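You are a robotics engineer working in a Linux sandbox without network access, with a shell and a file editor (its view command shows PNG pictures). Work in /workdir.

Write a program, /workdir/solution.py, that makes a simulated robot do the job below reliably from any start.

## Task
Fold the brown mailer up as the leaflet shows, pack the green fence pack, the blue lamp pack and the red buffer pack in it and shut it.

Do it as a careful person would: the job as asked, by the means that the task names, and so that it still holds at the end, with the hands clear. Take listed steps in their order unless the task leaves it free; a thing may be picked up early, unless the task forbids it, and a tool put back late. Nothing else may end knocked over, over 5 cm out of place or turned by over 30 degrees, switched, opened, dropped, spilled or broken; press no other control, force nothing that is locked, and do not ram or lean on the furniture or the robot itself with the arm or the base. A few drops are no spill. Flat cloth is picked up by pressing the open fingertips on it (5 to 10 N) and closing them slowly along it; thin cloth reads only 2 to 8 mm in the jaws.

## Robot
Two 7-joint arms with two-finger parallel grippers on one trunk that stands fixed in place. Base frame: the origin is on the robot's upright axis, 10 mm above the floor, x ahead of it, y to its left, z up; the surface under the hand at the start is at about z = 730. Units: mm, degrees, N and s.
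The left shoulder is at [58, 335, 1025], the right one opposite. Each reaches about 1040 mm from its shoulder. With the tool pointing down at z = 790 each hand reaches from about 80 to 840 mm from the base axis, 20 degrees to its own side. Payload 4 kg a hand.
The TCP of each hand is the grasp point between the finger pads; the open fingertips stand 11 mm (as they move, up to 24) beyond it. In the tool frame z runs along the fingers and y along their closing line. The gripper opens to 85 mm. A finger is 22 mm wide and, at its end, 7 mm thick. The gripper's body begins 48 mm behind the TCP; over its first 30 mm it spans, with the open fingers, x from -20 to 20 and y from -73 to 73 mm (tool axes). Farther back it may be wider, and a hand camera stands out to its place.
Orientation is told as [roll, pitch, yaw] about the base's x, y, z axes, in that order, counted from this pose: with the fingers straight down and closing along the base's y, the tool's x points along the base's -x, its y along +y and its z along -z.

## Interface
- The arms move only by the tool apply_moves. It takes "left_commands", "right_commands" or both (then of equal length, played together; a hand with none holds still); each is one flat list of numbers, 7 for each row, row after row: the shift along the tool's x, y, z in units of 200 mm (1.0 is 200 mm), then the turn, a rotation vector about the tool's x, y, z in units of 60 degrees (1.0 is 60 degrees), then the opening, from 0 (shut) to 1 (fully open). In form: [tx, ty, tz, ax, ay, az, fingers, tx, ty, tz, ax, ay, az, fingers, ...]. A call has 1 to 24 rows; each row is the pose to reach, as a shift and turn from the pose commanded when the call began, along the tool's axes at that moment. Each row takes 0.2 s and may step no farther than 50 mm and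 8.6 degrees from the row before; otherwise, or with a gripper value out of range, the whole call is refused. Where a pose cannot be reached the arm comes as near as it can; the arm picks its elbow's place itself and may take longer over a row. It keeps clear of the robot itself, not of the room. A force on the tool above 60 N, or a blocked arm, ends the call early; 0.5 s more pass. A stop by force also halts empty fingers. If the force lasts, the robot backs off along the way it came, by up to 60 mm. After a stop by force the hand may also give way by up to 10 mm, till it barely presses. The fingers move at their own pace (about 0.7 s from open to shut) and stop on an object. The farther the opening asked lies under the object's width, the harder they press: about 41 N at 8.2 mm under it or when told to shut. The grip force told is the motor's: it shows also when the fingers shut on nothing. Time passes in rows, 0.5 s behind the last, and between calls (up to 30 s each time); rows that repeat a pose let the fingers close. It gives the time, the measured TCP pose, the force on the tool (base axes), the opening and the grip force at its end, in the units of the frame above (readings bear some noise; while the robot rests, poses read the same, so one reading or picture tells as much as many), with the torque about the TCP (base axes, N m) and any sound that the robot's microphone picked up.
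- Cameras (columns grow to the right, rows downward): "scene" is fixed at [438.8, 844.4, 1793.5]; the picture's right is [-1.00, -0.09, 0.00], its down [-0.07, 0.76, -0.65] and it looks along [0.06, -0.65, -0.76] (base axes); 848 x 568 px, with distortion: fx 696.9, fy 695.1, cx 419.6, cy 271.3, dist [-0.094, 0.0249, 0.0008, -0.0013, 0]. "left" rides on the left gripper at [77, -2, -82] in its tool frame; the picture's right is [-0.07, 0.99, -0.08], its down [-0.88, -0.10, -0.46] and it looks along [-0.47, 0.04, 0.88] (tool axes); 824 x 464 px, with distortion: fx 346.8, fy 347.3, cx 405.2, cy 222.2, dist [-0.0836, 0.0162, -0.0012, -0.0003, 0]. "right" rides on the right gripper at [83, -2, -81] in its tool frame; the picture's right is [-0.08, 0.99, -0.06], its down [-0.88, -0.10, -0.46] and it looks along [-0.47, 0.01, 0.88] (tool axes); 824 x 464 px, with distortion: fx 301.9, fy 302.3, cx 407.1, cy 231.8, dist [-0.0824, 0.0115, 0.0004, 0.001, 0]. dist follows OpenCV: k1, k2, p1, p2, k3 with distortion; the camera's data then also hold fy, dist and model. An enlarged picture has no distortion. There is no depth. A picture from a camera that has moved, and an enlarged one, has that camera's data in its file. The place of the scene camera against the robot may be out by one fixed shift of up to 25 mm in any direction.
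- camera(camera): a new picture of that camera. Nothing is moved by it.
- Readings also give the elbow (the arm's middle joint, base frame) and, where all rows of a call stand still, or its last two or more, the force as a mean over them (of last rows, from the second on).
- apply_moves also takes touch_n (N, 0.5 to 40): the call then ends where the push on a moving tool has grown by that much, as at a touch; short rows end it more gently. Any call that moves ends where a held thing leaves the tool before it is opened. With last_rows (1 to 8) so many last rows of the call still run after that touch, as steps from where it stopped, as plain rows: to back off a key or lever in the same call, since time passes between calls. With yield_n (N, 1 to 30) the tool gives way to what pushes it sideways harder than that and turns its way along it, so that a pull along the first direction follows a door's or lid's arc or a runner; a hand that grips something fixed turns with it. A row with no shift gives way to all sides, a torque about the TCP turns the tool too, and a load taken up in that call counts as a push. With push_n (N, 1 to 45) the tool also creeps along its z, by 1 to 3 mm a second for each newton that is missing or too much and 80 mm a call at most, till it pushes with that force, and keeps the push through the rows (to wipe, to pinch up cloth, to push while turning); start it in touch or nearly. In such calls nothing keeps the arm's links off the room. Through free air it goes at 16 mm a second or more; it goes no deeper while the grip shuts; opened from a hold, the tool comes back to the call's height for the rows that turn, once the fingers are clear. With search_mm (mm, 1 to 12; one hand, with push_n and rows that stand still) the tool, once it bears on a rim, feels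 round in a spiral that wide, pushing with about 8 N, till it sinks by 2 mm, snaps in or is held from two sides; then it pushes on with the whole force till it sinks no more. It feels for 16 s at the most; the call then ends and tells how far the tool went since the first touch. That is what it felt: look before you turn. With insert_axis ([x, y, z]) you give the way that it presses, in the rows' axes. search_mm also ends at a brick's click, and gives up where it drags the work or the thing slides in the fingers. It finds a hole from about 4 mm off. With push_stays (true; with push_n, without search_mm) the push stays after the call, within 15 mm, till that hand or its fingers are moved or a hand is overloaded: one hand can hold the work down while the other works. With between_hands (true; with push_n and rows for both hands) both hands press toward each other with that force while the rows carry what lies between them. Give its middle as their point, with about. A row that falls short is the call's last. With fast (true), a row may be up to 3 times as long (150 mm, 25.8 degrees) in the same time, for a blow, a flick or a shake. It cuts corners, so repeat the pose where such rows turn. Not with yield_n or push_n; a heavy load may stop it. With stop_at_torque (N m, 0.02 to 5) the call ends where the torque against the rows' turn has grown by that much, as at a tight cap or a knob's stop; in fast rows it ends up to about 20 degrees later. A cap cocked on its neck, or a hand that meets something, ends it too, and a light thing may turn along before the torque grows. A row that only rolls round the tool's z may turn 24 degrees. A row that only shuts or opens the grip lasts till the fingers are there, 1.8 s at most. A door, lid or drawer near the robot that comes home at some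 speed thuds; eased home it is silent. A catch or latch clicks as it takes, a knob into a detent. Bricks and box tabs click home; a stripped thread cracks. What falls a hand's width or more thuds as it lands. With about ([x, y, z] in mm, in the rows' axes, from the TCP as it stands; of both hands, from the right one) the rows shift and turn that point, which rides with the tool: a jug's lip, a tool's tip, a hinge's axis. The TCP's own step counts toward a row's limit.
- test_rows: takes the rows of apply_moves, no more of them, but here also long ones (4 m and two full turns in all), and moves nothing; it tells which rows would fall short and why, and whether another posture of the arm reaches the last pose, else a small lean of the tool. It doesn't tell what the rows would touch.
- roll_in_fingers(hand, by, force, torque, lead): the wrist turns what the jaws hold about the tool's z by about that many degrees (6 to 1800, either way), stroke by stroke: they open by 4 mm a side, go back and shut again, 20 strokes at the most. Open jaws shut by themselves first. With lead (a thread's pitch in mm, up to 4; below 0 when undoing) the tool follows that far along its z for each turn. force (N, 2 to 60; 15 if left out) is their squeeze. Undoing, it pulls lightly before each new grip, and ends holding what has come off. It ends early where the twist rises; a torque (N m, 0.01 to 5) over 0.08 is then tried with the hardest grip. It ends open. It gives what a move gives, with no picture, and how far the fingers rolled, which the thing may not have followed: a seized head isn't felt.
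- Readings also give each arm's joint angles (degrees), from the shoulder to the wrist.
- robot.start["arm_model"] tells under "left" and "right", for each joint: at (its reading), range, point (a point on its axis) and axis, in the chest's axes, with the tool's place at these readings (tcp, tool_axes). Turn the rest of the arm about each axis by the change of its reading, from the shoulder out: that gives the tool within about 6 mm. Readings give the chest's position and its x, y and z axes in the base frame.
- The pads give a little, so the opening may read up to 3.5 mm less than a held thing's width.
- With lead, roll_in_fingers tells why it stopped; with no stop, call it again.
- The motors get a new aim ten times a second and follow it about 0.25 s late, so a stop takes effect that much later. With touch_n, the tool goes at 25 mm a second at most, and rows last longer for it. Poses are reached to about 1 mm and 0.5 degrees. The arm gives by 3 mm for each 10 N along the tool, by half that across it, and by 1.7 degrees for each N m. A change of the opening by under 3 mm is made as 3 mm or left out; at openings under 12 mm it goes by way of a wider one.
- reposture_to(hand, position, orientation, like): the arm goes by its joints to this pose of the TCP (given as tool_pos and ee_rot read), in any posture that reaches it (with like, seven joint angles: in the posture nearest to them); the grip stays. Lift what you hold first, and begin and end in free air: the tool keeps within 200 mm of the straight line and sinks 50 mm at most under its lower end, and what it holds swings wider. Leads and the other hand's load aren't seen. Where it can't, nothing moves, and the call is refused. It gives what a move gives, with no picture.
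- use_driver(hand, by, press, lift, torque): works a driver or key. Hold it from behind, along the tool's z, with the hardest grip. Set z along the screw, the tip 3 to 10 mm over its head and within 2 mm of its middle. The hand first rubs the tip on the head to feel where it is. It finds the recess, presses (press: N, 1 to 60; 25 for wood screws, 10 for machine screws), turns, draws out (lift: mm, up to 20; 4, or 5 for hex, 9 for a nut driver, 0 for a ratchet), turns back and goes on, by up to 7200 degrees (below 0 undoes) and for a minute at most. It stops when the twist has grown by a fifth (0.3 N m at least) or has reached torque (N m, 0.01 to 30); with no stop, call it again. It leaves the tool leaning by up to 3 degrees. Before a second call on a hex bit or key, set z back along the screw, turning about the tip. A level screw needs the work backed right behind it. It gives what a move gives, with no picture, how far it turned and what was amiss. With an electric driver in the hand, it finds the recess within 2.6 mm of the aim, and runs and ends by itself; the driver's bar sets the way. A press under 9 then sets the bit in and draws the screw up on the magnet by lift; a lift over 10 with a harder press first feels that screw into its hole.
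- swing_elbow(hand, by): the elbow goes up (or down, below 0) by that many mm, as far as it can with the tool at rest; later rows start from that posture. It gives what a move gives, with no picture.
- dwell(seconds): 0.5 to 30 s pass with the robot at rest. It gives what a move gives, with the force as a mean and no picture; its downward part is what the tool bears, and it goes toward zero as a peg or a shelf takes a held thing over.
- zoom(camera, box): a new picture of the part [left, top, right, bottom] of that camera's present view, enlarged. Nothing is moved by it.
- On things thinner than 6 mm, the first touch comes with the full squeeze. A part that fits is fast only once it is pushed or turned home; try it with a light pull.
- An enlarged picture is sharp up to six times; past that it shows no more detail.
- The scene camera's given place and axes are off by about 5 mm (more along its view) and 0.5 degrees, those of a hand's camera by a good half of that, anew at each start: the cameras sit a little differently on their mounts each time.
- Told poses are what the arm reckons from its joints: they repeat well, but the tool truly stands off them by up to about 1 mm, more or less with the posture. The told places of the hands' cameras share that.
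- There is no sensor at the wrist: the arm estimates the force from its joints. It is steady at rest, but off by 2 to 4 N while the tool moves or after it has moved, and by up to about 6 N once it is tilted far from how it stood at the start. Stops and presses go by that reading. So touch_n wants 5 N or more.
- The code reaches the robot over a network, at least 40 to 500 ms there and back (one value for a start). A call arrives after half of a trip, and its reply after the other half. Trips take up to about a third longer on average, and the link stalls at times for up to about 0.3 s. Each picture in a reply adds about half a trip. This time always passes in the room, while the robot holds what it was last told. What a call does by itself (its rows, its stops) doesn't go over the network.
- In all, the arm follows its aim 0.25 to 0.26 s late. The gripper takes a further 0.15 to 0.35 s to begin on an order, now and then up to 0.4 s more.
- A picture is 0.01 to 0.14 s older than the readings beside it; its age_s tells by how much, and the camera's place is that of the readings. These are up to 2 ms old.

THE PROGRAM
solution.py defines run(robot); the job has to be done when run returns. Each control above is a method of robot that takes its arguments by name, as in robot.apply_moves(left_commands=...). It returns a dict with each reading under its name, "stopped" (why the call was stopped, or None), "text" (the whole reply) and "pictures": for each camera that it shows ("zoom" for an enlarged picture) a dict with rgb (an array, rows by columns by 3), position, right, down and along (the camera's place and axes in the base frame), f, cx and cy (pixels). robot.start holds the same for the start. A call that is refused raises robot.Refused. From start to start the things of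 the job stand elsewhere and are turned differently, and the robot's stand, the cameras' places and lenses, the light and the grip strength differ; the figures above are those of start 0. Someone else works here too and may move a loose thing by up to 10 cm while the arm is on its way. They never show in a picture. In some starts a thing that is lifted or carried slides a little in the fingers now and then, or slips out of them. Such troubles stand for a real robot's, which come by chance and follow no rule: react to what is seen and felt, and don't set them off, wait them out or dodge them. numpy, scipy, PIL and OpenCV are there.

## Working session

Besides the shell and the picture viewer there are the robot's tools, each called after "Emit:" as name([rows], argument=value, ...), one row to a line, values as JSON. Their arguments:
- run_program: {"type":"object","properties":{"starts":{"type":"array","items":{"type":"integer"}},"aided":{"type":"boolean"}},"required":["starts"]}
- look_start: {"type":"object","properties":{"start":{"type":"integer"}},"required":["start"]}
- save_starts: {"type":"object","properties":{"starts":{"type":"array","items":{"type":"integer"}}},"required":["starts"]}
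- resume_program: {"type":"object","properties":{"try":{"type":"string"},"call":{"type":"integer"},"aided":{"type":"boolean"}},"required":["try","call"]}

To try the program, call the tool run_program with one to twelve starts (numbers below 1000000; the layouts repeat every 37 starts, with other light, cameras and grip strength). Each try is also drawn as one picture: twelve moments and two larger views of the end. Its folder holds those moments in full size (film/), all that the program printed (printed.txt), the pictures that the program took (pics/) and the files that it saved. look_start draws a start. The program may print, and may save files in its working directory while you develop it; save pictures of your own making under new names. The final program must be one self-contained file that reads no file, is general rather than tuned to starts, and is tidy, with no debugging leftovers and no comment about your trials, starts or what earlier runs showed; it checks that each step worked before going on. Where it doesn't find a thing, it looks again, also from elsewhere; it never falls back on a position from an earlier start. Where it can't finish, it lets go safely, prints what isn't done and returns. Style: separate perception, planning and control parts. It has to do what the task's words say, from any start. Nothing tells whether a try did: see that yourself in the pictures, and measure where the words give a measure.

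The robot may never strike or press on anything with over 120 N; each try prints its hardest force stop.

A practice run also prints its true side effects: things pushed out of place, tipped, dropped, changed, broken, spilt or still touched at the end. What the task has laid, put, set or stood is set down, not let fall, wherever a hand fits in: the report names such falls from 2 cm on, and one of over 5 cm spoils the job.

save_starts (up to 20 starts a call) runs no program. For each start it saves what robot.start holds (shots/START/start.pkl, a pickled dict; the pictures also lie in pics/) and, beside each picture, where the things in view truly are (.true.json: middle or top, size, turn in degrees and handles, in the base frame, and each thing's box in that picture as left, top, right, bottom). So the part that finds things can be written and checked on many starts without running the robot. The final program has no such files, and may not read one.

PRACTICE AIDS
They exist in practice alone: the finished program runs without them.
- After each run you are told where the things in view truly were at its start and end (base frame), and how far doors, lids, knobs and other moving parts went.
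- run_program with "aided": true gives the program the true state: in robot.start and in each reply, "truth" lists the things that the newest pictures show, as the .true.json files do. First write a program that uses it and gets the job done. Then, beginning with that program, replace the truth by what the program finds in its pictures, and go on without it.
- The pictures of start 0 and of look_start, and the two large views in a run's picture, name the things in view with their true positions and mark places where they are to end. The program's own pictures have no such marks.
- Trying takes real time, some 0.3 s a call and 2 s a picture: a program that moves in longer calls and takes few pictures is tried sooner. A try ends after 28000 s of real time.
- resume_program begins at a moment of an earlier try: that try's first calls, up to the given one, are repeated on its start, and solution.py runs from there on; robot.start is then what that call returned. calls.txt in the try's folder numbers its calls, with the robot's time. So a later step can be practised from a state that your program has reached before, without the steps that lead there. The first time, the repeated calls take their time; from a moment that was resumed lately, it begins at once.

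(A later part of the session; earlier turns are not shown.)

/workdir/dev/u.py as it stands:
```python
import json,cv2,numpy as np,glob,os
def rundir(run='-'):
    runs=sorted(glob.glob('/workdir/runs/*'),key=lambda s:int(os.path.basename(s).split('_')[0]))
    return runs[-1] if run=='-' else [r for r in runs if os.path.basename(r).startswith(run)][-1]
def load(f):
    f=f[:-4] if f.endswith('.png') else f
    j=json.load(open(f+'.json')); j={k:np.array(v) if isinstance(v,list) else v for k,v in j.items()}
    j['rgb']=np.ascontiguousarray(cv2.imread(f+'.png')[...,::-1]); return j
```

```bash
cd /workdir && cat dev/lib0.py && cat dev/mk && cat dev/p.py && cat dev/chk.py && cat dev/m.py
```

```text
import numpy as np, cv2
from scipy.spatial.transform import Rotation as Rot
DOWN=np.diag([-1.,1.,-1.])
HANDS=('left','right')
def unit(v):
    v=np.asarray(v,float); return v/np.linalg.norm(v)
def rot(axis,deg): return Rot.from_rotvec(unit(axis)*np.radians(deg)).as_matrix()
def rz(d): return rot([0,0,1],d)
class Short(Exception): pass
class Arms:
    def __init__(s,robot):
        s.r=robot; s.last=robot.start; s.cmd={}; s.n=0; s.T={}
        if 'left_tool_pos' not in s.last: s.last=robot.dwell(seconds=0.5); s.n+=1
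        for h in HANDS:
            p,R=s.meas(h); w=s.last[h+'_width']; s.cmd[h]=(p,R,0 if w<4 else min(85,w))
    def meas(s,h):
        return np.array(s.last[h+'_tool_pos'],float), Rot.from_euler('xyz',s.last[h+'_ee_rot'],degrees=True).as_matrix()@DOWN
    def force(s,h): return np.array(s.last[h+'_ft_force'])
    def move(s,paths,step=45,turn=8,**kw):
        n=max(len(v) for v in paths.values()); rows={h:[] for h in paths}; cur={h:s.cmd[h] for h in paths}
        for i in range(n):
            nxt={h:paths[h][min(i,len(paths[h])-1)] for h in paths}; k=1; rv={}
            for h in paths:
                rv[h]=Rot.from_matrix(cur[h][1].T@nxt[h][1]).as_rotvec()
                k=max(k,int(np.ceil(np.linalg.norm(nxt[h][0]-cur[h][0])/step)),int(np.ceil(np.degrees(np.linalg.norm(rv[h]))/turn)))
            for h in paths:
                for j in range(1,k+1):
                    rows[h].append((cur[h][0]+(nxt[h][0]-cur[h][0])*j/k,cur[h][1]@Rot.from_rotvec(rv[h]*j/k).as_matrix(),nxt[h][2]))
            cur=nxt
        N=len(next(iter(rows.values())))
        a=-24
        while a+24<N:
            args={}; a+=24
            for h in paths:
                p0,R0,_=s.cmd[h]; f=[]
                for p,R,g in rows[h][a:a+24]:
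                    f+=list(R0.T@(p-p0)/200)+list(np.degrees(Rot.from_matrix(R0.T@R).as_rotvec())/60)+[min(1,g/85)]
                args[h+'_commands']=[float(x) for x in f]
            q0={h:s.last[h+'_joint angles'] for h in HANDS}; s.last=s.r.apply_moves(**args,**kw); s.n+=1
            with open('ik.pkl','ab') as fo: pickle.dump([(h,q0[h],rows[h][a:a+24],s.last[h+'_joint angles'],bool(s.last['stopped']) or 'out of reach' in s.last['text']) for h in paths],fo)
            for h in paths: s.cmd[h]=rows[h][min(a+23,N-1)]
            for l in extra(s.last):
                if not s.last['stopped'] or s.last['stopped'] not in l: print('  !',s.n,l.replace('out of reach, approached as far as the arm can','OOR')[:170])
            for h in paths:
                if h+' hand out of reach' in s.last['text'] and (np.linalg.norm(s.meas(h)[0]-s.cmd[h][0])>3 or np.abs(s.meas(h)[1]-s.cmd[h][1]).max()>.04): raise Short()
            if not s.last['stopped']:
                with open('log.txt','a') as fo:
                    for h in HANDS: fo.write(repr([h,s.cmd[h][0].tolist(),s.cmd[h][1].tolist(),s.meas(h)[0].tolist(),s.meas(h)[1].tolist(),*[np.array(s.last[h+k]).tolist() for k in ('_ft_force','_ft_torque','_joint angles')]])+'\n')
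            else:
                print('  stop',s.n,s.last['stopped'][:24 if 'as was asked' in s.last['stopped'] else 200].split(';')[0])
                back={h:[s.cmd[h]] for h in HANDS if h not in paths}; why=s.last['stopped']
                for h in HANDS: s.sync(h)
                if back: s.move(back)
                if 'held thing left' in why: a+=int(why.split()[3])-1-24; continue
                if 'touch_n' not in kw: raise Short()
                return False
        return True
    def sync(s,h): s.cmd[h]=(*s.meas(h),s.cmd[h][2])
    def rep(s,h,p,R,like=None):
        kw={} if like is None else dict(like=like)
        s.last=s.r.reposture_to(hand=h,position=[float(x) for x in p],orientation=[float(x) for x in Rot.from_matrix(R@DOWN).as_euler('xyz',degrees=True)],**kw); s.n+=1
        s.cmd[h]=(np.array(p,float),R,s.cmd[h][2])
    def cam(s,c):
        r=s.r.camera(camera=c); s.n+=1; s.tr(r); return r['pictures'][c]
    def tr(s,r):
        s.new={t['name']:t for t in r.get('truth',[])}; s.T.update(s.new)
    def zoom(s,c,box):
        r=s.r.zoom(camera=c,box=[int(x) for x in box]); s.n+=1; s.tr(r); return r['pictures']['zoom']
def project(pic,P):
    P=np.asarray(P,float)-pic['position']; z=P@np.array(pic['along']); x=P@np.array(pic['right'])/z; y=P@np.array(pic['down'])/z
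    k1,k2,p1,p2,k3=pic.get('dist',[0]*5); r2=x*x+y*y; k=1+r2*(k1+r2*(k2+r2*k3))
    return np.stack([pic['cx']+pic['f']*(x*k+2*p1*x*y+p2*(r2+2*x*x)),pic['cy']+pic.get('fy',pic['f'])*(y*k+p1*(r2+2*y*y)+2*p2*x*y)],-1)
def zbox(pic,P,half):
    c=project(pic,P); d=(np.asarray(P)-pic['position'])@np.array(pic['along']); h,w=pic['rgb'].shape[:2]
    a=min(half*pic['f']/d,w/2); b=a*h/w; x=np.clip(c[0],a,w-a); y=np.clip(c[1],b,h-b)
    return [x-a,y-b,x+a,y+b]
np.set_printoptions(precision=1,suppress=True,linewidth=200)
def tiplen(g): return 24-56.94+np.sqrt(57.15**2-(g/2*0.975-4.9)**2)
U,V,Z=np.eye(3)
def ori(x,z=-Z):
    z=unit(z); x=unit(np.asarray(x,float)-z*(np.asarray(x,float)@z)); return np.stack([x,np.cross(z,x),z],1)
def sd(a): return np.sin(np.radians(a))
def cd(a): return np.cos(np.radians(a))
class Frame:
    def __init__(s,o,yaw): s.o=np.array(o,float); s.yaw=yaw; s.R=rz(yaw)
    def w(s,p): return s.o+np.asarray(p,float)@s.R.T
    def l(s,p): return (np.asarray(p,float)-s.o)@s.R
    def pose(s,p,R,g=0,off=(0,0,0)):
        R=s.R@R; return (s.w(p)-R@(np.array(off,float)+[0,0,tiplen(g)]),R,g)
    def tip(s,A,h):
        p,R=A.meas(h); return s.l(p+R[:,2]*tiplen(A.last[h+'_width']))
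SH={'front wall':'F','back wall':'B','lid':'lid','left front ear':'lfe','right front ear':'rfe','left back ear':'lbe','right back ear':'rbe','left outer wall':'lo','right outer wall':'ro','left wall top':'lt','right wall top':'rt','left inner wall':'li','right inner wall':'ri','left lid wing':'lw','right lid wing':'rw'}
def rep(A,B,tag='',hands=HANDS):
    s=f'{A.n} {tag}:'; wa={}
    for h in hands: s+=f" {h[0].upper()}{B.tip(A,h)} f{np.round(A.force(h)@B.R).astype(int)}"
    for t in A.last.get('truth',[]):
        if t['name']=='brown mailer': s+=f" box{np.round(B.l(t['centre'])).astype(int)}{t['yaw']-B.yaw:.0f}/{t['tilt']}"
        if t['name'].endswith(' ear') and abs(t['axis'][2])>.3: a=np.array(t['axis'])@B.R; a*=np.sign(a[2]); wa[t['name'].split()[3][0].upper()]=90+np.degrees(np.arctan2(a[1],a[2]))*(1 if 'front' in t['name'] else -1)
        if 'now' in t and abs(t['now'])>1.6 and not any(w in t['name'] for w in getattr(A,'mute',())): s+=f" {SH.get(t['name'][13:],t['name'][13:])}={t['now']:.0f}"
    for k in wa:
        if f' {k}=' not in s: s+=f' {k}~{wa[k]:.0f}'
    for k in A.last:
        if 'sound' in k or 'heard' in k: s+=f' [{A.last[k]}]'
    print(' '.join(s.split()))
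def look(A,B,sc,p=(0,0,40),half=260): return A.zoom('scene',zbox(sc,B.w(p),half))
def dwell(A,t):
    A.last=A.r.dwell(seconds=t); A.n+=1
def ang(A,n): return {t['name']:t for t in A.last['truth']}.get('brown mailer '+n,{}).get('now')
def hold(A,B,h,p,R,g,N=25):
    P=B.pose; p=np.array(p,float)
    A.move({h:[P(p+[0,0,12],R,g)]}); f0=A.force(h)
    A.move({h:[P(p,R,g),P(p-[0,0,N*.55],R,g)]},step=4)
    f=A.force(h)-f0; c=A.cmd[h]
    A.move({h:[(c[0]+[f[0]*.35,f[1]*.35,(f[2]-N)*.5],c[1],c[2])]}); rep(A,B,'hold',[h])
def extra(r): return [l for l in r['text'].split('\n') if not l.startswith(('t:','left_','right_','chest')) and 'joints allow' not in l]
def test(A,paths):
    args={}
    for h in paths:
        p0,R0,_=A.cmd[h]; f=[]
        for p,R,g in paths[h]: f+=list(R0.T@(p-p0)/200)+list(np.degrees(Rot.from_matrix(R0.T@R).as_rotvec())/60)+[min(1,g/85)]
        args[h+'_commands']=[float(x) for x in f]
    A.n+=1; return A.r.test_rows(**args)
def rod(a,t):
    K=np.array([[0,-a[2],a[1]],[a[2],0,-a[0]],[-a[1],a[0],0]]); return np.eye(3)+np.sin(t)*K+(1-np.cos(t))*K@K
class Kin:
    def __init__(s,start,h):
        m=start['arm_model'][h]; C=np.array(start['chest axes']).T; o=np.array(start['chest position'])
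        s.q0=np.radians(m['at']); s.lim=np.radians(m['range']); s.P=np.array(m['point'])@C.T+o; s.A=np.array([unit(a) for a in m['axis']])@C.T; s.tcp=C@m['tcp']+o; s.R=C@np.array(m['tool_axes']).T
    def fk(s,q):
        R=np.eye(3); t=np.zeros(3); P=[];A=[]
        for p,a,d in zip(s.P,s.A,q-s.q0):
            P.append(R@p+t); A.append(R@a); Q=rod(a,d); t=t+R@(p-Q@p); R=R@Q
        P=np.array(P);A=np.array(A); x=R@s.tcp+t
        return x,R@s.R,np.vstack([np.cross(A,x-P).T,A.T]),P
import pickle
def give(A,B,h,F,N=None):
    """box-frame command offset that makes the fingertips exert F (box frame); with N only the part along N is F's size"""
    if not hasattr(A,'K'):
        st=A.r.start if 'arm_model' in A.r.start else START; A.K={k:Kin(st,k) for k in HANDS}
    x,R,J,_=A.K[h].fk(np.radians(A.last[h+'_joint angles'])); z=R[:,2]; Jt=J[:3]+np.cross(J[3:].T,z*20).T
    C=Jt@Jt.T*1.17e-6+.155*np.eye(3)+.145*np.outer(z,z)
    return B.R.T@C@B.R@np.array(F,float)
def hold(A,B,h,p,R,g,N=25):
    P=B.pose; p=np.array(p,float)
    A.move({h:[P(p+[0,0,12],R,g)]}); d=give(A,B,h,-N*Z)
    A.move({h:[P(p,R,g),P(p+d,R,g)]},step=4); rep(A,B,'hold',[h])
START={'arm_model': {'left': {'at': [-18.47, 22.64, -38.94, 93.03, 14.93, 69.7, 156.72], 'range': [[-175.0, 175.0], [-126.0, 126.0], [-175.0, 175.0], [2.0, 145.0], [-175.0, 175.0], [-117.0, 117.0], [-175.0, 175.0]], 'point': [[60.0, 330.0, -128.4], [58.3, 335.1, 0.0], [133.1, 366.8, 194.2], [208.0, 386.6, 389.9], [385.2, 302.6, 318.9], [476.2, 262.8, 282.1], [475.9, 262.6, 114.6]], 'axis': [[0.0, 0.0, -1.0], [-0.3168, 0.9485, 0.0], [0.3651, 0.122, 0.9229], [0.3037, 0.9215, -0.2419], [0.8595, -0.3746, -0.3478], [0.3994, 0.9168, -0.0004], [-0.001, 0.0, -1.0]], 'slides': [False, False, False, False, False, False, False], 'tcp': [475.8, 262.6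, -27.4], 'tool_axes': [[-1.0, 0.0046, 0.001], [0.0046, 1.0, 0.0], [-0.001, 0.0, -1.0]]}, 'right': {'at': [-3.32, 18.19, -39.56, 84.16, 11.59, 81.79, 143.52], 'range': [[-175.0, 175.0], [-126.0, 126.0], [-175.0, 175.0], [2.0, 145.0], [-175.0, 175.0], [-117.0, 117.0], [-175.0, 175.0]], 'point': [[60.0, -330.0, -128.4], [59.7, -335.4, 0.0], [124.9, -345.5, 199.9], [186.9, -344.2, 401.0], [349.1, -216.4, 372.5], [433.3, -153.9, 357.4], [433.2, -153.8, 189.9]], 'axis': [[0.0, 0.0, 1.0], [0.0579, 0.9983, 0.0], [-0.3116, 0.0181, -0.9501], [-0.5595, 0.8046, 0.1988], [-0.7957, -0.5886, 0.1428], [-0.5947, 0.804, 0.0], [0.0, 0.0, 1.0]], 'slides': [False, False, False, False, False, False, False], 'tcp': [433.2, -153.8, 47.9], 'tool_axes': [[-1.0, -0.0002, 0.0], [-0.0002, 1.0, 0.0], [0.0, 0.0, -1.0]]}}, 'chest axes': [[1.0, -0.0001, 0.0], [0.0001, 1.0, 0.0], [0.0, 0.0, 1.0]], 'chest position': [-0.1, 0.1, 1024.9]}
def scoop(A,B,h,E,n,cam,d,name,F=11,lift=8,Ft=2,roll=28,g=50,tilt=7):
    P=B.pose; E=np.array(E,float); e=np.cross(n,Z); d=np.array(d,float)
    def O(t,r,y): return rot(np.cross(d,n),y)@rot(np.cross(Z,d),r)@rot(e,t)@ori(cam)
    R0=ori(cam); off=R0.T@(-n*g/2-d*7); R=O(tilt,0,-2); z0=7*sd(tilt)
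    A.move({h:[P(E-n*12+Z*40,R,g,off),P(E-n*9+Z*6,R,g,off)]}); f0=A.force(h)@B.R
    Fo=lambda: f0-A.force(h)@B.R
    G=lambda f: give(A,B,h,f)
    def at(): return B.l(A.meas(h)[0]+A.meas(h)[1]@(off+[0,0,tiplen(g)]))
    def say(t): print('  ',t,[ang(A,k) for k in name.split(',')],Fo(),at()-E)
    dn=G(-3*Z)
    A.move({h:[P(E+n*k+Z*z0+dn,R,g,off) for k in (-7,-4,-2,0)]+[P(E+Z*z0+dn+G(n*F),R,g,off)]},step=3); say('push')
    C=at(); A.move({h:[P(C+G(n*F),R,g,off)]},step=2); say('push2')
    C=at()+Z*lift
    A.move({h:[P(C+G(n*F+Z*Ft),R,g,off)]},step=2); say('lift')
    A.move({h:[P(C+G(n*F+Z*Ft),O(tilt+5,roll,-2),g,off)]},turn=4,step=4); say('roll')
    A.move({h:[P(C+G(n*F+Z*Ft),O(tilt+5+13*k,roll,-2+22*k),g,off) for k in np.linspace(.2,1,5)]},turn=5); say('under')
    return at,O,off,say,G
def truthframe(A,B):
    T={t['name']:t for t in A.last['truth']}; m=T.get('brown mailer'); d=np.zeros(3)
    for n,t in T.items():
        o=n.replace('right','left')
        if 'right' in n and o in T and 'outer' in n: d+=np.array(t['pivot'])-T[o]['pivot']
    return Frame([*m['centre'][:2],B.o[2]],m['yaw'])
def stick(d,tilt):
    d=unit(d); return ori(d,d*sd(tilt)-Z*cd(tilt))
def survey(A):
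    A.move({'left':[(np.array([330.,430,1050]),DOWN,85)],'right':[(np.array([330.,-430,1050]),DOWN,85)]})
    sc=A.cam('scene'); T=A.T; m=T['brown mailer']; d=np.zeros(3)
    for n,t in T.items():
        o=n.replace('right','left')
        if 'right' in n and o in T:
            for k in ('centre','pivot'): e=np.array(t[k])-T[o][k]; d+=e*np.linalg.norm(e)
    B=Frame([*m['centre'][:2],m['centre'][2]-1.5],np.degrees(np.arctan2(d[1],d[0])) if d.any() else m['yaw']); L,W=m['size'][:2]
    H=np.mean([abs(B.l(T[k]['centre'])[0])-L/2-3.6 for k in T if 'wall top' in k])
    print('frame',B.o,round(B.yaw,1),L,W,round(H,1)); return sc,B,L,W,H

def unhold(A,B,h,up=25):
    p,R=A.meas(h); g=A.cmd[h][2]; A.move({h:[(p,R,g),(p+Z*3,R,g),(p+Z*up,R,g)]})
def ear(B,D,k,s,ph,r=47,z=None):
    L,W,H=D; n=-s*V; e=k*U*cd(ph)+n*sd(ph); M=lambda p:k*U*sd(p)-n*cd(p); m=M(ph)
    b=np.interp(ph,[30,90],[42,8]) if s>0 else 0
    z=np.interp(ph,[0,150],[14,10]) if z is None else z
    return B.pose(np.array([k*(L/2-5),s*(W/2-1.5),z])+e*r+m*11,ori(-M(np.clip(ph,0,118)),-(Z+np.interp(ph,[90,150],[.3,.5])*m+np.tan(np.radians(b))*e)),0)
def side(A,B,D,sc,k,h,hp,v=-25):
    L,W,H=D; P=B.pose; o='left' if h=='right' else 'right'
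    A.move({o:[hp(ro=9)]},step=10,turn=3); rep(A,B,'lift')
    def sw(a,r,t,g=0): return P([k*(L/2+r*cd(a)+9*sd(a)),v,1.5+r*sd(a)-9*cd(a)],rot(V,k*t)@rot(U,8)@ori(V),g)
    r=2*H-14
    A.move({h:[sw(15,r+60,50),sw(15,r,50)]}); look(A,B,sc,[0,0,60],300); A.cam('scene')
    A.move({o:[hp(z=-2)]},step=10,turn=3); rep(A,B,'down')
    A.move({h:[sw(a,r,np.interp(a,[40,90],[50,15])) for a in range(20,91,10)]}); dwell(A,6); rep(A,B,'up')
    def ov(p,r,g): return P([k*(L/2-4-r*sd(p)+7*cd(p)),v,H+r*cd(p)+5*sd(p)],rot(V,k*np.interp(p,[0,60],[15,0]))@rot(U,8)@ori(V),g,ori(V).T@(-k*U*(g/2+3.5)))
    for ps in ((0,15,30,45,60,75,90),(105,120,135)):
        A.move({h:[ov(p,47,56) for p in ps]}); look(A,B,sc,[k*90,0,60],130); A.cam('scene'); dwell(A,.5); rep(A,B,ps[-1])
    R=rot(U,8)@ori(V)
    A.move({h:[P([k*(L/2-g/2),v,20],R,g) for g in (40,30,20,12)]+[P([k*(L/2-4),v,20],R,0)]*4}); print(A.last[h+'_width'],extra(A.last)); rep(A,B,'squeeze'); look(A,B,sc,[k*90,0,60],130); A.cam('scene')
def elbow(A,h,by=400):
    A.last=A.r.swing_elbow(hand=h,by=by); A.n+=1; print('  elbow',h,A.last[h+'_elbow'],np.round(A.last[h+'_joint angles']).astype(int),extra(A.last))
def home(A,h,p,R,g):
    yaw=np.degrees(np.arctan2(-R[1,0],-R[0,0])); k=1 if h=='left' else -1
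    yaw=(yaw+32)%360-32 if k>0 else (yaw-34)%360-326
    q=[-18,23,-39,93,15,70,152-yaw] if k>0 else [-3,18,-40,84,12,82,146+yaw]
    A.rep(h,p,R,[float(np.clip(x,-170,170)) for x in q]); print('  home',h,A.last[h+'_elbow'],np.round(A.last[h+'_joint angles']).astype(int))
def side(A,B,D,sc,k,h,hp,v=-10):
    L,W,H=D; P=B.pose; o='left' if h=='right' else 'right'; R=rot(U,5)@ori(-V)
    A.move({o:[hp(ro=9)]},step=10,turn=3); rep(A,B,'lift',[h])
    def sw(a,r,t,g=0): return P([k*(L/2+r*cd(a)+9*sd(a)),v,1.5+r*sd(a)-9*cd(a)],rot(V,k*t)@R,g)
    r=2*H-14
    A.move({h:[sw(15,r+60,50),sw(15,r,50)]}); A.cam('scene')
    A.move({o:[hp(z=-2)]},step=10,turn=3); rep(A,B,'down',[h])
    A.move({h:[sw(a,r,np.interp(a,[40,90],[50,15])) for a in range(20,91,10)]}); dwell(A,6); rep(A,B,'up',[h])
    def ov(p,r,g): return P([k*(L/2-4-r*sd(p)+7*cd(p)),v,H+r*cd(p)+5*sd(p)],rot(V,k*np.interp(p,[0,60],[15,0]))@R,g,ori(-V).T@(-k*U*(g/2+3.5)))
    for ps in ((0,15,30,45,60,75,90),(105,120,135)):
        A.move({h:[ov(p,47,56) for p in ps]}); A.cam(h); dwell(A,.5); rep(A,B,ps[-1],[h])
    dwell(A,6)
    A.move({h:[P([k*(L/2-g/2),v,20],R,g) for g in (40,30,20,12)]+[P([k*(L/2-4),v,20],R,0)]*4}); print(A.last[h+'_width']); rep(A,B,'squeeze',[h])
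    A.move({h:[P([k*(L/2-4),v,20],R,22)]*3+[P([k*(L/2-4),v,H+15],R,22),P([k*(L/2-4),0,H+15],R,0)]}); rep(A,B,'off',[h])
    A.move({h:[P([k*(L/2-4),0,H+5],R,0),P([k*(L/2-4),0,H+3]+give(A,B,h,-28*Z),R,0)]},step=3); rep(A,B,'press',[h])
    A.move({h:[P([k*(L/2-4),0,H+25],R,0)]})
def wing(A,B,D,sc,k,h,v0):
    L,W,H=D; P=B.pose; R=stick(-k*U,80); uc=L/2-11.3; z=H+.53*W; r=H-22
    def ov(p,g=62,r=r,b=0): return P([k*(uc+r*cd(p)+5*sd(p)),v0-r*sd(p)+7*cd(p)+b,z],R,g,R.T@(-V*(g/2+3.5)))
    A.move({h:[ov(0,r=r+60,b=22),ov(0,b=22)]}); A.cam(h)
    for ps in ((0,15,30,45),(60,75,90),(105,120,135)):
        A.move({h:[ov(p,np.interp(p,[90,135],[62,38])) for p in ps]}); A.cam('scene'); dwell(A,.5); rep(A,B,ps[-1],[h])
    g=r*sd(23)+3.1
    A.move({h:[P([k*(uc-r*cd(23)),v0+1.5-g/2,z],R,g)]*3}); look(A,B,sc,[0,50,130],200); A.cam('scene'); dwell(A,9); rep(A,B,'held',[h])
    A.move({h:[ov(p,np.interp(p,[90,135],[62,42])) for p in (135,120,105,90)]+[P([k*(uc+70),v0-15,z],R,62)]}); rep(A,B,'rel',[h])
def tuck(A,B,D,sc,k,h,v0,top=105):
    L,W,H=D; P=B.pose; C=np.array([k*(L/2-36),v0,H+W-2.2]); r=H-35
    def at(t,g,out=0): e=np.array([0,-sd(t),cd(t)]); return P(C+e*r+k*U*out,ori(e,-k*U),g)
    A.move({h:[at(0,50,110),at(0,50)]}); A.cam(h); A.cam('scene'); A.move({h:[at(0,0)]}); print(A.last[h+'_width'],A.last[h+'_joint angles'])
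    A.move({h:[at(t,0) for t in np.linspace(0,top,16)]}); look(A,B,sc,[0,50,160],200); A.cam('scene'); dwell(A,5); rep(A,B,'tuck',[h])
    A.move({h:[at(t,0) for t in np.linspace(top,60,7)]}); A.move({h:[at(60,40)]}); A.move({h:[at(60,40,110)]}); rep(A,B,'rel',[h])
def shut(A,B,D,sc,h,u,cam):
    L,W,H=D; P=B.pose; Q=np.array([u,W/2+1,H+1.5]); Ll=W-3.7; r=H-32
    a=lambda t: np.array([0,-sd(t),cd(t)]); n=lambda t: np.array([0,cd(t),sd(t)])
    def at(th,ta,lam,m=0,up=0):
        T=Q+Ll*a(th)+r*a(th+ta)+1.5*n(th+ta); g=(Q+1.5*n(th)-T)@n(th)/(n(lam)@n(th))+m
        return P(T+n(lam)*g/2+Z*up,rot(U,lam)@ori(cam),g),T+n(lam)*g,g
    A.move({h:[at(0,62,0,14,60)[0],at(0,62,0,14,15)[0]]}); rep(A,B,'at',[h])
    th1=next(t for t in range(30,90) if (Ll*a(t)+(H-7)*a(t+114))[2]<-10)
    for q in ((2,85,0,10),(15,95,0,8),(30,102,5,2),(45,112,12,0),(th1-8,114,15,0),(th1,113,15,0)):
        A.move({h:[at(*q)[0]]},step=8); A.cam('scene'); dwell(A,.5); rep(A,B,q)
    _,E,g=at(th1,113,15); s=(E-Q)@a(th1)
    def pr(th,lam,F=0): return P(Q+s*a(th)+1.5*n(th)-n(lam)*g/2+Z*max(0,-7*sd(lam))+give(A,B,h,-F*Z),rot(U,lam)@ori(cam),g)
    for q in ((th1+5,0),(80,-12),(86,-18),(90,-18),(90,-18,12)):
        A.move({h:[pr(*q)]},step=6); A.cam('scene'); dwell(A,.5); rep(A,B,q)
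    look(A,B,sc,[0,0,60],200); A.cam('scene'); dwell(A,10)
    A.move({h:[pr(70,-18),P([200,0,200],ori(cam),g)]}); rep(A,B,'off')
#!/bin/bash
cd /workdir; cat dev/lib0.py dev/e.py > solution.py
cat >> solution.py <<'X'
_run=run
def run(robot):
    try: _run(robot)
    except Short: print('SHORT')
X
python3 -c "import solution"
"""offline access to src/ for perception work"""
import sys,glob,pickle,os,json,time
sys.path.insert(0,'/workdir/dev')
import u as _u
from u import load,rundir
exec(''.join(open(f).read() for f in sorted(glob.glob('/workdir/src/*.py'))))
np.set_printoptions(precision=1,suppress=True,linewidth=200)
if 'Pose' not in globals(): Pose=namedtuple('Pose','p R gap')
def toolof(start,h,pic,gap=85):
    s=pickle.load(open(f'/workdir/shots/{start}/start.pkl','rb')); p0=s['pictures'][h]
    R0=Rotation.from_euler('xyz',s[h+'_ee_rot'],degrees=True).as_matrix()@np.diag([-1.,1,-1]); C0=np.array([p0[k] for k in ('right','down','along')]).T; C=np.array([pic[k] for k in ('right','down','along')]).T
    Q=C@C0.T; return Pose(pic['position']+Q@(np.array(s[h+'_tool_pos'])-p0['position']),Q@R0,gap)
def draw(view,state,scale=1,inner=False):
    I=(view.rgb*(.6+.4*view.clear[...,None])).astype(np.uint8); I=cv2.resize(I,None,fx=scale,fy=scale,interpolation=cv2.INTER_CUBIC)
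    if inner:
        for p in visible_edges(view,state,True).pixel: cv2.circle(I,tuple(np.round(((p+.5)*scale-.5)*16).astype(int).tolist()),16,(0,255,255),-1,cv2.LINE_AA,4)
    e=visible_edges(view,state); o=edge_offsets(view,e,3)
    for p,d in zip(e.pixel,o): cv2.circle(I,tuple(np.round(((p+.5)*scale-.5)*16).astype(int).tolist()),18,(0,0,255) if abs(d)<2.5 else (255,0,0),-1,cv2.LINE_AA,4)
    return I
def show(ims,cols=2,f='/workdir/tmp/a.png'):
    ims=list(ims); h=max(i.shape[0] for i in ims); w=max(i.shape[1] for i in ims); ims=[np.pad(i,((0,h-i.shape[0]),(0,w-i.shape[1]),(0,0))) for i in ims]
    ims+=[0*ims[0]]*(-len(ims)%cols); cv2.imwrite(f,np.vstack([np.hstack(ims[i:i+cols]) for i in range(0,len(ims),cols)])[...,::-1])
def fmt(s,keys): return ' '.join(f'{k}={s[k]:.1f}' for k in keys)
"""offline reach and clearance check of all plans"""
import sys; sys.path.insert(0,'/workdir/dev')
from p import *
from lib0 import START
ARM={k:ArmModel(START,k) for k in SIDES}
def boxes(g):
    t=tip_length(g); w=61+g*13/85; B=[]
    for s in SIDES:
        for x,y0,y1,z0,z1 in ((11,g/2,g/2+7,0,6.5),(11,g/2,g/2+12.5,6.5,40),(14,g/2+4,g/2+31.5,46,60),(17,g/2+4,(g/2+31.5+w)/2,60,76)):
            B.append((-x,x,min(s*y0,s*y1),max(s*y0,s*y1),t-z1,t-z0))
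    B+=[(-19.5,19.5,-w,w,-85,-58),(-19.5,19.5,-40,40,-100,-48),(-34,34,-34,34,-150,-90),(-42,42,-42,42,-320,-150),(-52,-29,-20,20,-119,-83),(65,97,-22,22,-114,-82),(30,70,-15,15,-150,-105)]
    return np.array(B)
def cloud(g):
    P=[]
    for b in boxes(g):
        a=[np.linspace(b[i],b[i+1],max(2,int((b[i+1]-b[i])/9)+2)) for i in (0,2,4)]; G=np.stack(np.meshgrid(*a,indexing='ij'),-1); m=np.ones(G.shape[:3],bool); m[1:-1,1:-1,1:-1]=False; P.append(G[m])
    return np.concatenate(P)
cloud=lru_cache(None)(cloud)
def dist(pose,P,skip=0):
    q=(P-pose.p)@pose.R; B=boxes(pose.gap); B=B[B[:,5]<tip_length(pose.gap)-skip+.1]; d=np.maximum(B[:,0::2,None]-q.T,q.T-B[:,1::2,None]); return (np.linalg.norm(np.maximum(d,0),axis=1)+np.minimum(d.max(1),0)).min()
def pts(pose): return cloud(round(pose.gap))@pose.R.T+pose.p
def card(state):
    P=[]
    for o,n in posed_panels(state).values():
        c=o.mean(0)
        for f in (1,.8,.6,.3):
            for a,b in zip(o,np.roll(o,1,0)): P.append(c+f*(np.linspace(a,b,int(np.linalg.norm(a-b)*f/7)+2)-c))
    return np.concatenate(P)
def steps(s,norm):
    k=lid_side(s); m=Site(s)
    yield 'front',s,plan_front_hold(m,-k)+plan_meet_front_edge(m,-k,-k*30,3)+plan_lift_front_edge(m,-k,-k*30,m.H)+plan_overfold_front(m,-k),(s:={**s,'front':83})
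    g={**s,'x':min(s['x'],max(540,s['x']-55))}
    yield 'braise',s,plan_raise_back(Site(s),k,Site(g)),(s:={**g,'back':38})
    yield 'bover',s,plan_overfold_back(Site(s),k),(s:={**s,'back':82})
    g={**s,'yaw':float(np.clip(s['yaw'],-90-norm,-90+norm))}
    yield 'slide',s,plan_slide(Site(s),-k,Site(g)),(s:=g)
    for k in SIDES: yield 'ears',s,plan_ears(Site(s),k),(s:={**s,HAND[k]+' front ear':88,HAND[k]+' back ear':88})
    for k in SIDES: yield 'sraise',s,plan_raise_side(Site(s),k),(s:={**s,HAND[k]+' outer':44})
    for k in SIDES: yield 'lock',s,plan_lock_side(Site(s),k),(s:={**s,HAND[k]+' outer':90,HAND[k]+' top':90,HAND[k]+' inner':90,'front':90,'back':88})
    yield 'tuck',s,plan_tuck(Site(s),-1),(s:={**s,'tuck':62})
    for k in SIDES: yield 'wing',s,plan_wing(Site(s),k),(s:={**s,HAND[k]+' wing':92})
    yield 'shut',s,plan_shut(Site(s),1),(s:={**s,'lid':90})
def reach(x,y,yaw,D=(212,130,74),norm=15):
    o=f'{x} {y} {yaw}:'
    for n,s,plan,e in steps(flat_mailer(x=x,y=y,z=740,yaw=yaw,L=D[0],W=D[1],H=D[2]),norm):
        for k in SIDES:
            q,mg=ARM[k].best_posture([lookout(s,k)]+poses_of(plan,k)+[lookout(e,k)])
            if mg<12: o+=f' {n}{"LR"[k>0]}({mg:.0f}@{q[2]:.0f})'
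    print(o)
def clear(x,y,yaw,D,norm=15):
    print(x,y,yaw,D)
    for n,s,plan,e in steps(flat_mailer(x=x,y=y,z=740,yaw=yaw,L=D[0],W=D[1],H=D[2]),norm):
        cur={k:lookout(s,k) for k in SIDES}; plan=plan+[Move({k:[lookout(e,k)] for k in SIDES})]; C0,C1=card(s),card(e); o=''; hh=(99,0); low=99
        idx={k:[i for i,mv in enumerate(plan) if k in mv.paths] for k in SIDES}
        for i,mv in enumerate(plan):
            rows=fill_rows(cur,mv.paths,15,8); worst={}
            for j in range(len(next(iter(rows.values())))):
                cur={**cur,**{k:rows[k][j] for k in rows}}; hh=min(hh,(dist(cur[1],pts(cur[-1])),i))
                for k in rows:
                    c=cloud(round(cur[k].gap)); low=min(low,pts(cur[k])[c[:,2]<-25,2].min()-740)
                    for C,on in ((C0,i in idx[k][:1]),(C1,i in idx[k][-2:])):
                        if on: worst[k]=min(worst.get(k,(99,0)),(dist(cur[k],C,0 if i==idx[k][-1] else 40),j))
            o+=''.join(f' m{i}{"LR"[k>0]}:{d:.0f}@{j}/{len(rows[k])}' for k,(d,j) in worst.items() if d<12)
        if o or hh[0]<20 or low<22: print('  ',n,f'hands {hh[0]:.0f}@m{hh[1]} low {low:.0f}',o)
if __name__=='__main__':
    if 'r' in sys.argv[1]:
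        for c in ((480,0,-90),(547,126,-149),(591,-9,-62),(382,-165,-80),(568,118,-67),(518,-63,-53),(590,0,-90),(380,150,-120),(380,-100,-130),(400,100,-55),(580,-150,-125)): reach(*c)
    if 'c' in sys.argv[1]:
        for c in ((480,0,-90,(196,121,81)),(480,0,-149,(228,136,81)),(480,0,-60,(196,136,66))): clear(*c)
#!/usr/bin/env python3
"""montage: m.py [run|-] cols width pattern..."""
import sys,glob,os
from PIL import Image, ImageDraw
run=sys.argv[1]; runs=sorted(glob.glob('/workdir/runs/*'),key=lambda s:int(os.path.basename(s).split('_')[0]))
d=runs[-1] if run=='-' else [r for r in runs if os.path.basename(r).startswith(run)][-1]
cols=int(sys.argv[2]); w=int(sys.argv[3]); fs=[]
for p in sys.argv[4:]:
    if p.startswith('film'): fs+=sorted(glob.glob(f'{d}/film/*.png'))
    elif p[0]=='-': fs+=[f for f in sorted(glob.glob(f'{d}/pics/*.png'))][int(p):]
    elif p[0]=='/': fs+=sorted(glob.glob(f'{d}{p}*.png'))
    else: fs+=sorted(glob.glob(f'{d}/pics/*{p}*.png'))
ims=[Image.open(f).convert('RGB') for f in fs]; ims=[i.resize((w,i.height*w//i.width),Image.LANCZOS) for i in ims]; h=max(i.height for i in ims)
W=Image.new('RGB',(w*min(cols,len(ims)),h*((len(ims)+cols-1)//cols)))
for k,(i,f) in enumerate(zip(ims,fs)):
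    ImageDraw.Draw(i).text((3,3),os.path.basename(f)[:-4],fill=(255,255,0)); W.paste(i,(k%cols*w,k//cols*h))
W.save('/workdir/tmp/a.png'); print(d,len(fs))
```

```bash
cd /workdir && cat dev/e.py; cat tmp/s1.py; ls runs | tail -20; ls runs/045_start2; ls shots/0 shots/0/pics
```

```text
def run(robot):
    A=Arms(robot); A.tr(robot.start); sc,B,L,W,H=survey(A)
    c=B.w([0,60,0]); N=Frame(c,-90); S={'left':-1,'right':1}
    def cp(p,R): R=N.R@R; return (N.w(p)-R@[80,0,-82],R,85)
    views=[lambda k:cp([k*230,-80,380],rot(V,k*30)@ori(-V)),lambda k:cp([k*150,-130,260],ori(-V)),lambda k:cp([k*200,0,330],stick(-k*U,50)),lambda k:cp([k*150,60,330],rot(U,5)@ori(V))]
    for i,f in enumerate(views):
        A.move({h:[f(S[h])] for h in HANDS})
        for h in HANDS:
            p=A.cam(h)
            if i==3 and h=='right':
                for q in ([130,-90,0],[190,20,0],[110,170,0],[70,290,0]): A.zoom(h,zbox(p,B.w(q),130))
    A.move({h:[views[2](S[h]),views[1](S[h])] for h in HANDS}); zs={}
    for h in HANDS:
        k=S[h]; p=N.l(B.o)+[k*30,0,0]; o='left' if h=='right' else 'right'
        A.move({h:[N.pose(p+Z*20,ori(-V),0)],o:[views[0](-k)]}); A.move({h:[N.pose(p-Z*12,ori(-V),0)]},step=2,touch_n=6); zs[h]=N.tip(A,h)[2]+B.o[2]; print('touch',N.tip(A,h)[2].round(2),A.force(h))
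        A.move({h:[N.pose(p+Z*50,ori(-V),0)]})
    T0=dict(A.T)
    A.move({h:[views[0](S[h])] for h in HANDS})
    for n in ('green fence pack','blue lamp pack','red buffer pack'):
        t=A.T[n]; h='left' if t['centre'][1]>B.o[1] else 'right'; k=S[h]; F=Frame(t['centre'],(t['yaw']+180)%180-180)
        A.move({h:[F.pose([0,0,110],ori(-k*U),85)]}); A.cam(h); A.move({h:[views[0](k)]})
    pickle.dump((T0,A.T,B.o,B.yaw,L,W,H,zs),open('T.pkl','wb'))
import sys; sys.path.insert(0,'dev')
from p import *
def survey(n):
    d=f'runs/045_start{n}'; views=[]; cast={}
    for f in sorted(glob.glob(d+'/pics/*t.png'))[2:10]:
        h=f[:-4].split('_')[-1]; pic=load(f); cast.setdefault(h,colour_cast(pic['rgb'])); views.append(View(h,pic,cast[h],toolof(n,h,pic)))
    s=flat_mailer(x=0,y=0,z=738,yaw=0,L=212,W=129,H=73); s.update({k:0. for h in HAND.values() for k in mount_keys(h)+[h+' f']})
    t=time.time(); s=find_blank(s,views[4:6]); t1=time.time()-t
    sp=dict(x=50,y=50,z=10,yaw=20,L=12,W=8,H=8)
    s=refine(s,views,sp,reaches=(20,12,8))
    sp.update({k:v for h in HAND.values() for k,v in zip(mount_keys(h),[3,3,5,.3,.3,.3])})
    s=refine(s,views,sp); return s,views,sp,(t1,time.time()-t),cast
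if __name__=='__main__':
  for n in (2,4,10,13):
    s,views,sp,t,_=survey(n); T0,T,o,yaw,L,W,H,zs=pickle.load(open(f'runs/045_start{n}/T.pkl','rb'))
    print(n,np.array(t),'err',np.array([s[k] for k in ('x','y','z','yaw','L','W','H')])-[*o,yaw,L,W,H],'sup %.2f'%support(s,views))
    for h in HAND.values(): print('   ',np.array([s[k] for k in mount_keys(h)])*[1,1,1,10,10,10],[round(float(np.nanmedian(np.abs(edge_offsets(v,visible_edges(v,s),3)))),2) for v in views if v.hand==h])
  show([draw(v,s) for v in views[2:6]])
031_start19
032_start19
033_start15
033_start19
034_start19
035_start19
036_start19
037_start19
038_start19
039_start19
040_start19
041_start19
042_start19
043_start19
044_start19
045_start1
045_start10
045_start13
045_start2
045_start4
T.pkl
calls.txt
film
film.png
ik.pkl
log.txt
pics
printed.txt
solution.py
shots/0:
pics
start.pkl

shots/0/pics:
000_left.json
000_left.png
000_left.true.json
000_right.json
000_right.png
000_right.true.json
000_scene.json
000_scene.png
000_scene.true.json
```

View /workdir/start0/pics/000_scene.png

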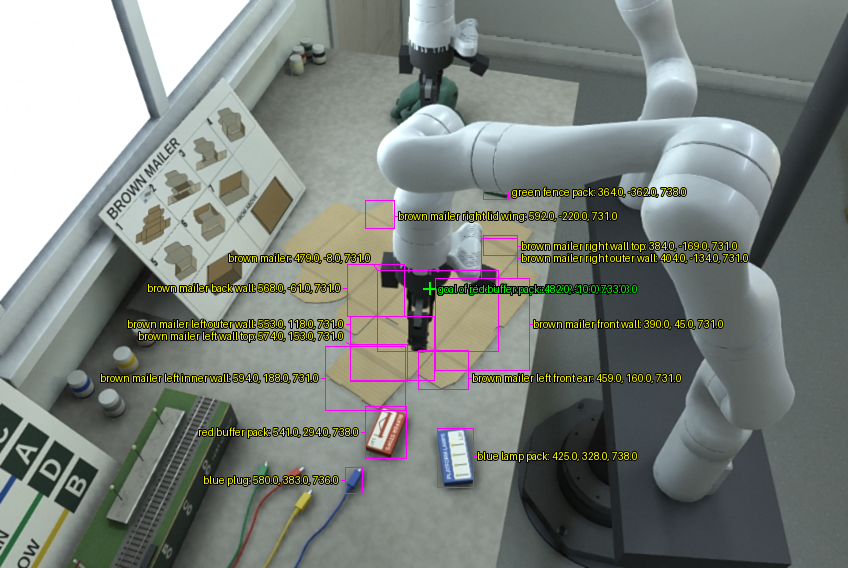

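```bash
cd /workdir && cat dev/u.py; python3 - <<'X'
import pickle,json,glob
import numpy as np
T0,T,o,yaw,L,W,H,zs=pickle.load(open('runs/045_start2/T.pkl','rb'))
for n,t in T.items():
    if 'mailer ' not in n or 'lid' in n or 'tuck' in n: print({k:v for k,v in t.items() if k not in('box','boxes')})
print([n for n in T])
X
```

```text
import json,cv2,numpy as np,glob,os
def rundir(run='-'):
    runs=sorted(glob.glob('/workdir/runs/*'),key=lambda s:int(os.path.basename(s).split('_')[0]))
    return runs[-1] if run=='-' else [r for r in runs if os.path.basename(r).startswith(run)][-1]
def load(f):
    f=f[:-4] if f.endswith('.png') else f
    j=json.load(open(f+'.json')); j={k:np.array(v) if isinstance(v,list) else v for k,v in j.items()}
    j['rgb']=np.ascontiguousarray(cv2.imread(f+'.png')[...,::-1]); return j
{'name': 'brown mailer', 'centre': [591.0, -9.0, 739.0], 'size': [225.0, 133.0, 3.0], 'yaw': -62.0, 'tilt': 0, 'foot_top_z': [738.0, 741.0]}
{'name': 'green fence pack', 'centre': [460.0, 345.0, 747.0], 'size': [112.0, 53.0, 18.0], 'yaw': -69.0, 'tilt': 0, 'foot_top_z': [738.0, 756.0]}
{'name': 'blue lamp pack', 'centre': [565.0, -351.0, 746.0], 'size': [89.0, 45.0, 16.0], 'yaw': 95.0, 'tilt': 0, 'foot_top_z': [738.0, 754.0]}
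{'name': 'red buffer pack', 'centre': [542.0, 359.0, 745.0], 'size': [80.0, 45.0, 15.0], 'yaw': 111.0, 'tilt': 0, 'foot_top_z': [738.0, 753.0]}
{'name': 'blue plug', 'centre': [575.0, 417.0, 744.0], 'size': [13.0, 13.0, 48.0], 'yaw': 108.0, 'tilt': 90, 'foot_top_z': [738.0, 751.0]}
{'name': 'brown mailer left lid wing', 'centre': [713.0, 207.0, 739.0], 'handles': [[710.0, 241.0, 739.0]], 'moves': 'turns', 'axis': [0.88, 0.48, 0.0], 'pivot': [726.0, 180.0, 739.0], 'now': 0.0, 'shut_open': [90.0, 0.0]}
{'name': 'yellow plug', 'centre': [645.0, 452.0, 744.0], 'size': [13.0, 13.0, 48.0], 'yaw': -76.0, 'tilt': 90, 'foot_top_z': [738.0, 751.0]}
{'name': 'red plug', 'centre': [671.0, 470.0, 745.0], 'size': [13.0, 13.0, 48.0], 'yaw': 141.0, 'tilt': 88, 'foot_top_z': [738.0, 752.0]}
{'name': 'green plug', 'centre': [720.0, 465.0, 744.0], 'size': [13.0, 13.0, 48.0], 'yaw': 161.0, 'tilt': 90, 'foot_top_z': [738.0, 751.0]}
{'name': 'green t-shirt', 'centre': [825.0, -501.0, 770.0], 'corners': [[721.0, -472.0, 739.0], [910.0, -588.0, 741.0], [933.0, -536.0, 742.0], [761.0, -392.0, 746.0]], 'top_z': 849.0, 'own_corners': [[903.0, -484.0, 739.0], [833.0, -504.0, 739.0], [762.0, -411.0, 739.0], [891.0, -569.0, 739.0]], 'lies_open': 0.2, 'neck': [739.0, -491.0, 743.0]}
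['brown mailer', 'green fence pack', 'brown mailer inside', 'blue lamp pack', 'red buffer pack', 'brown mailer left inner wall', 'brown mailer left wall top', 'brown mailer front wall', 'brown mailer left outer wall', 'brown mailer right front ear', 'brown mailer left back ear', 'brown mailer left front ear', 'blue plug', 'brown mailer right outer wall', 'brown mailer left lid wing', 'brown mailer right wall top', 'yellow plug', 'brown mailer right inner wall', 'brown mailer right back ear', 'brown mailer back wall', 'red plug', 'green plug', 'green t-shirt']
```

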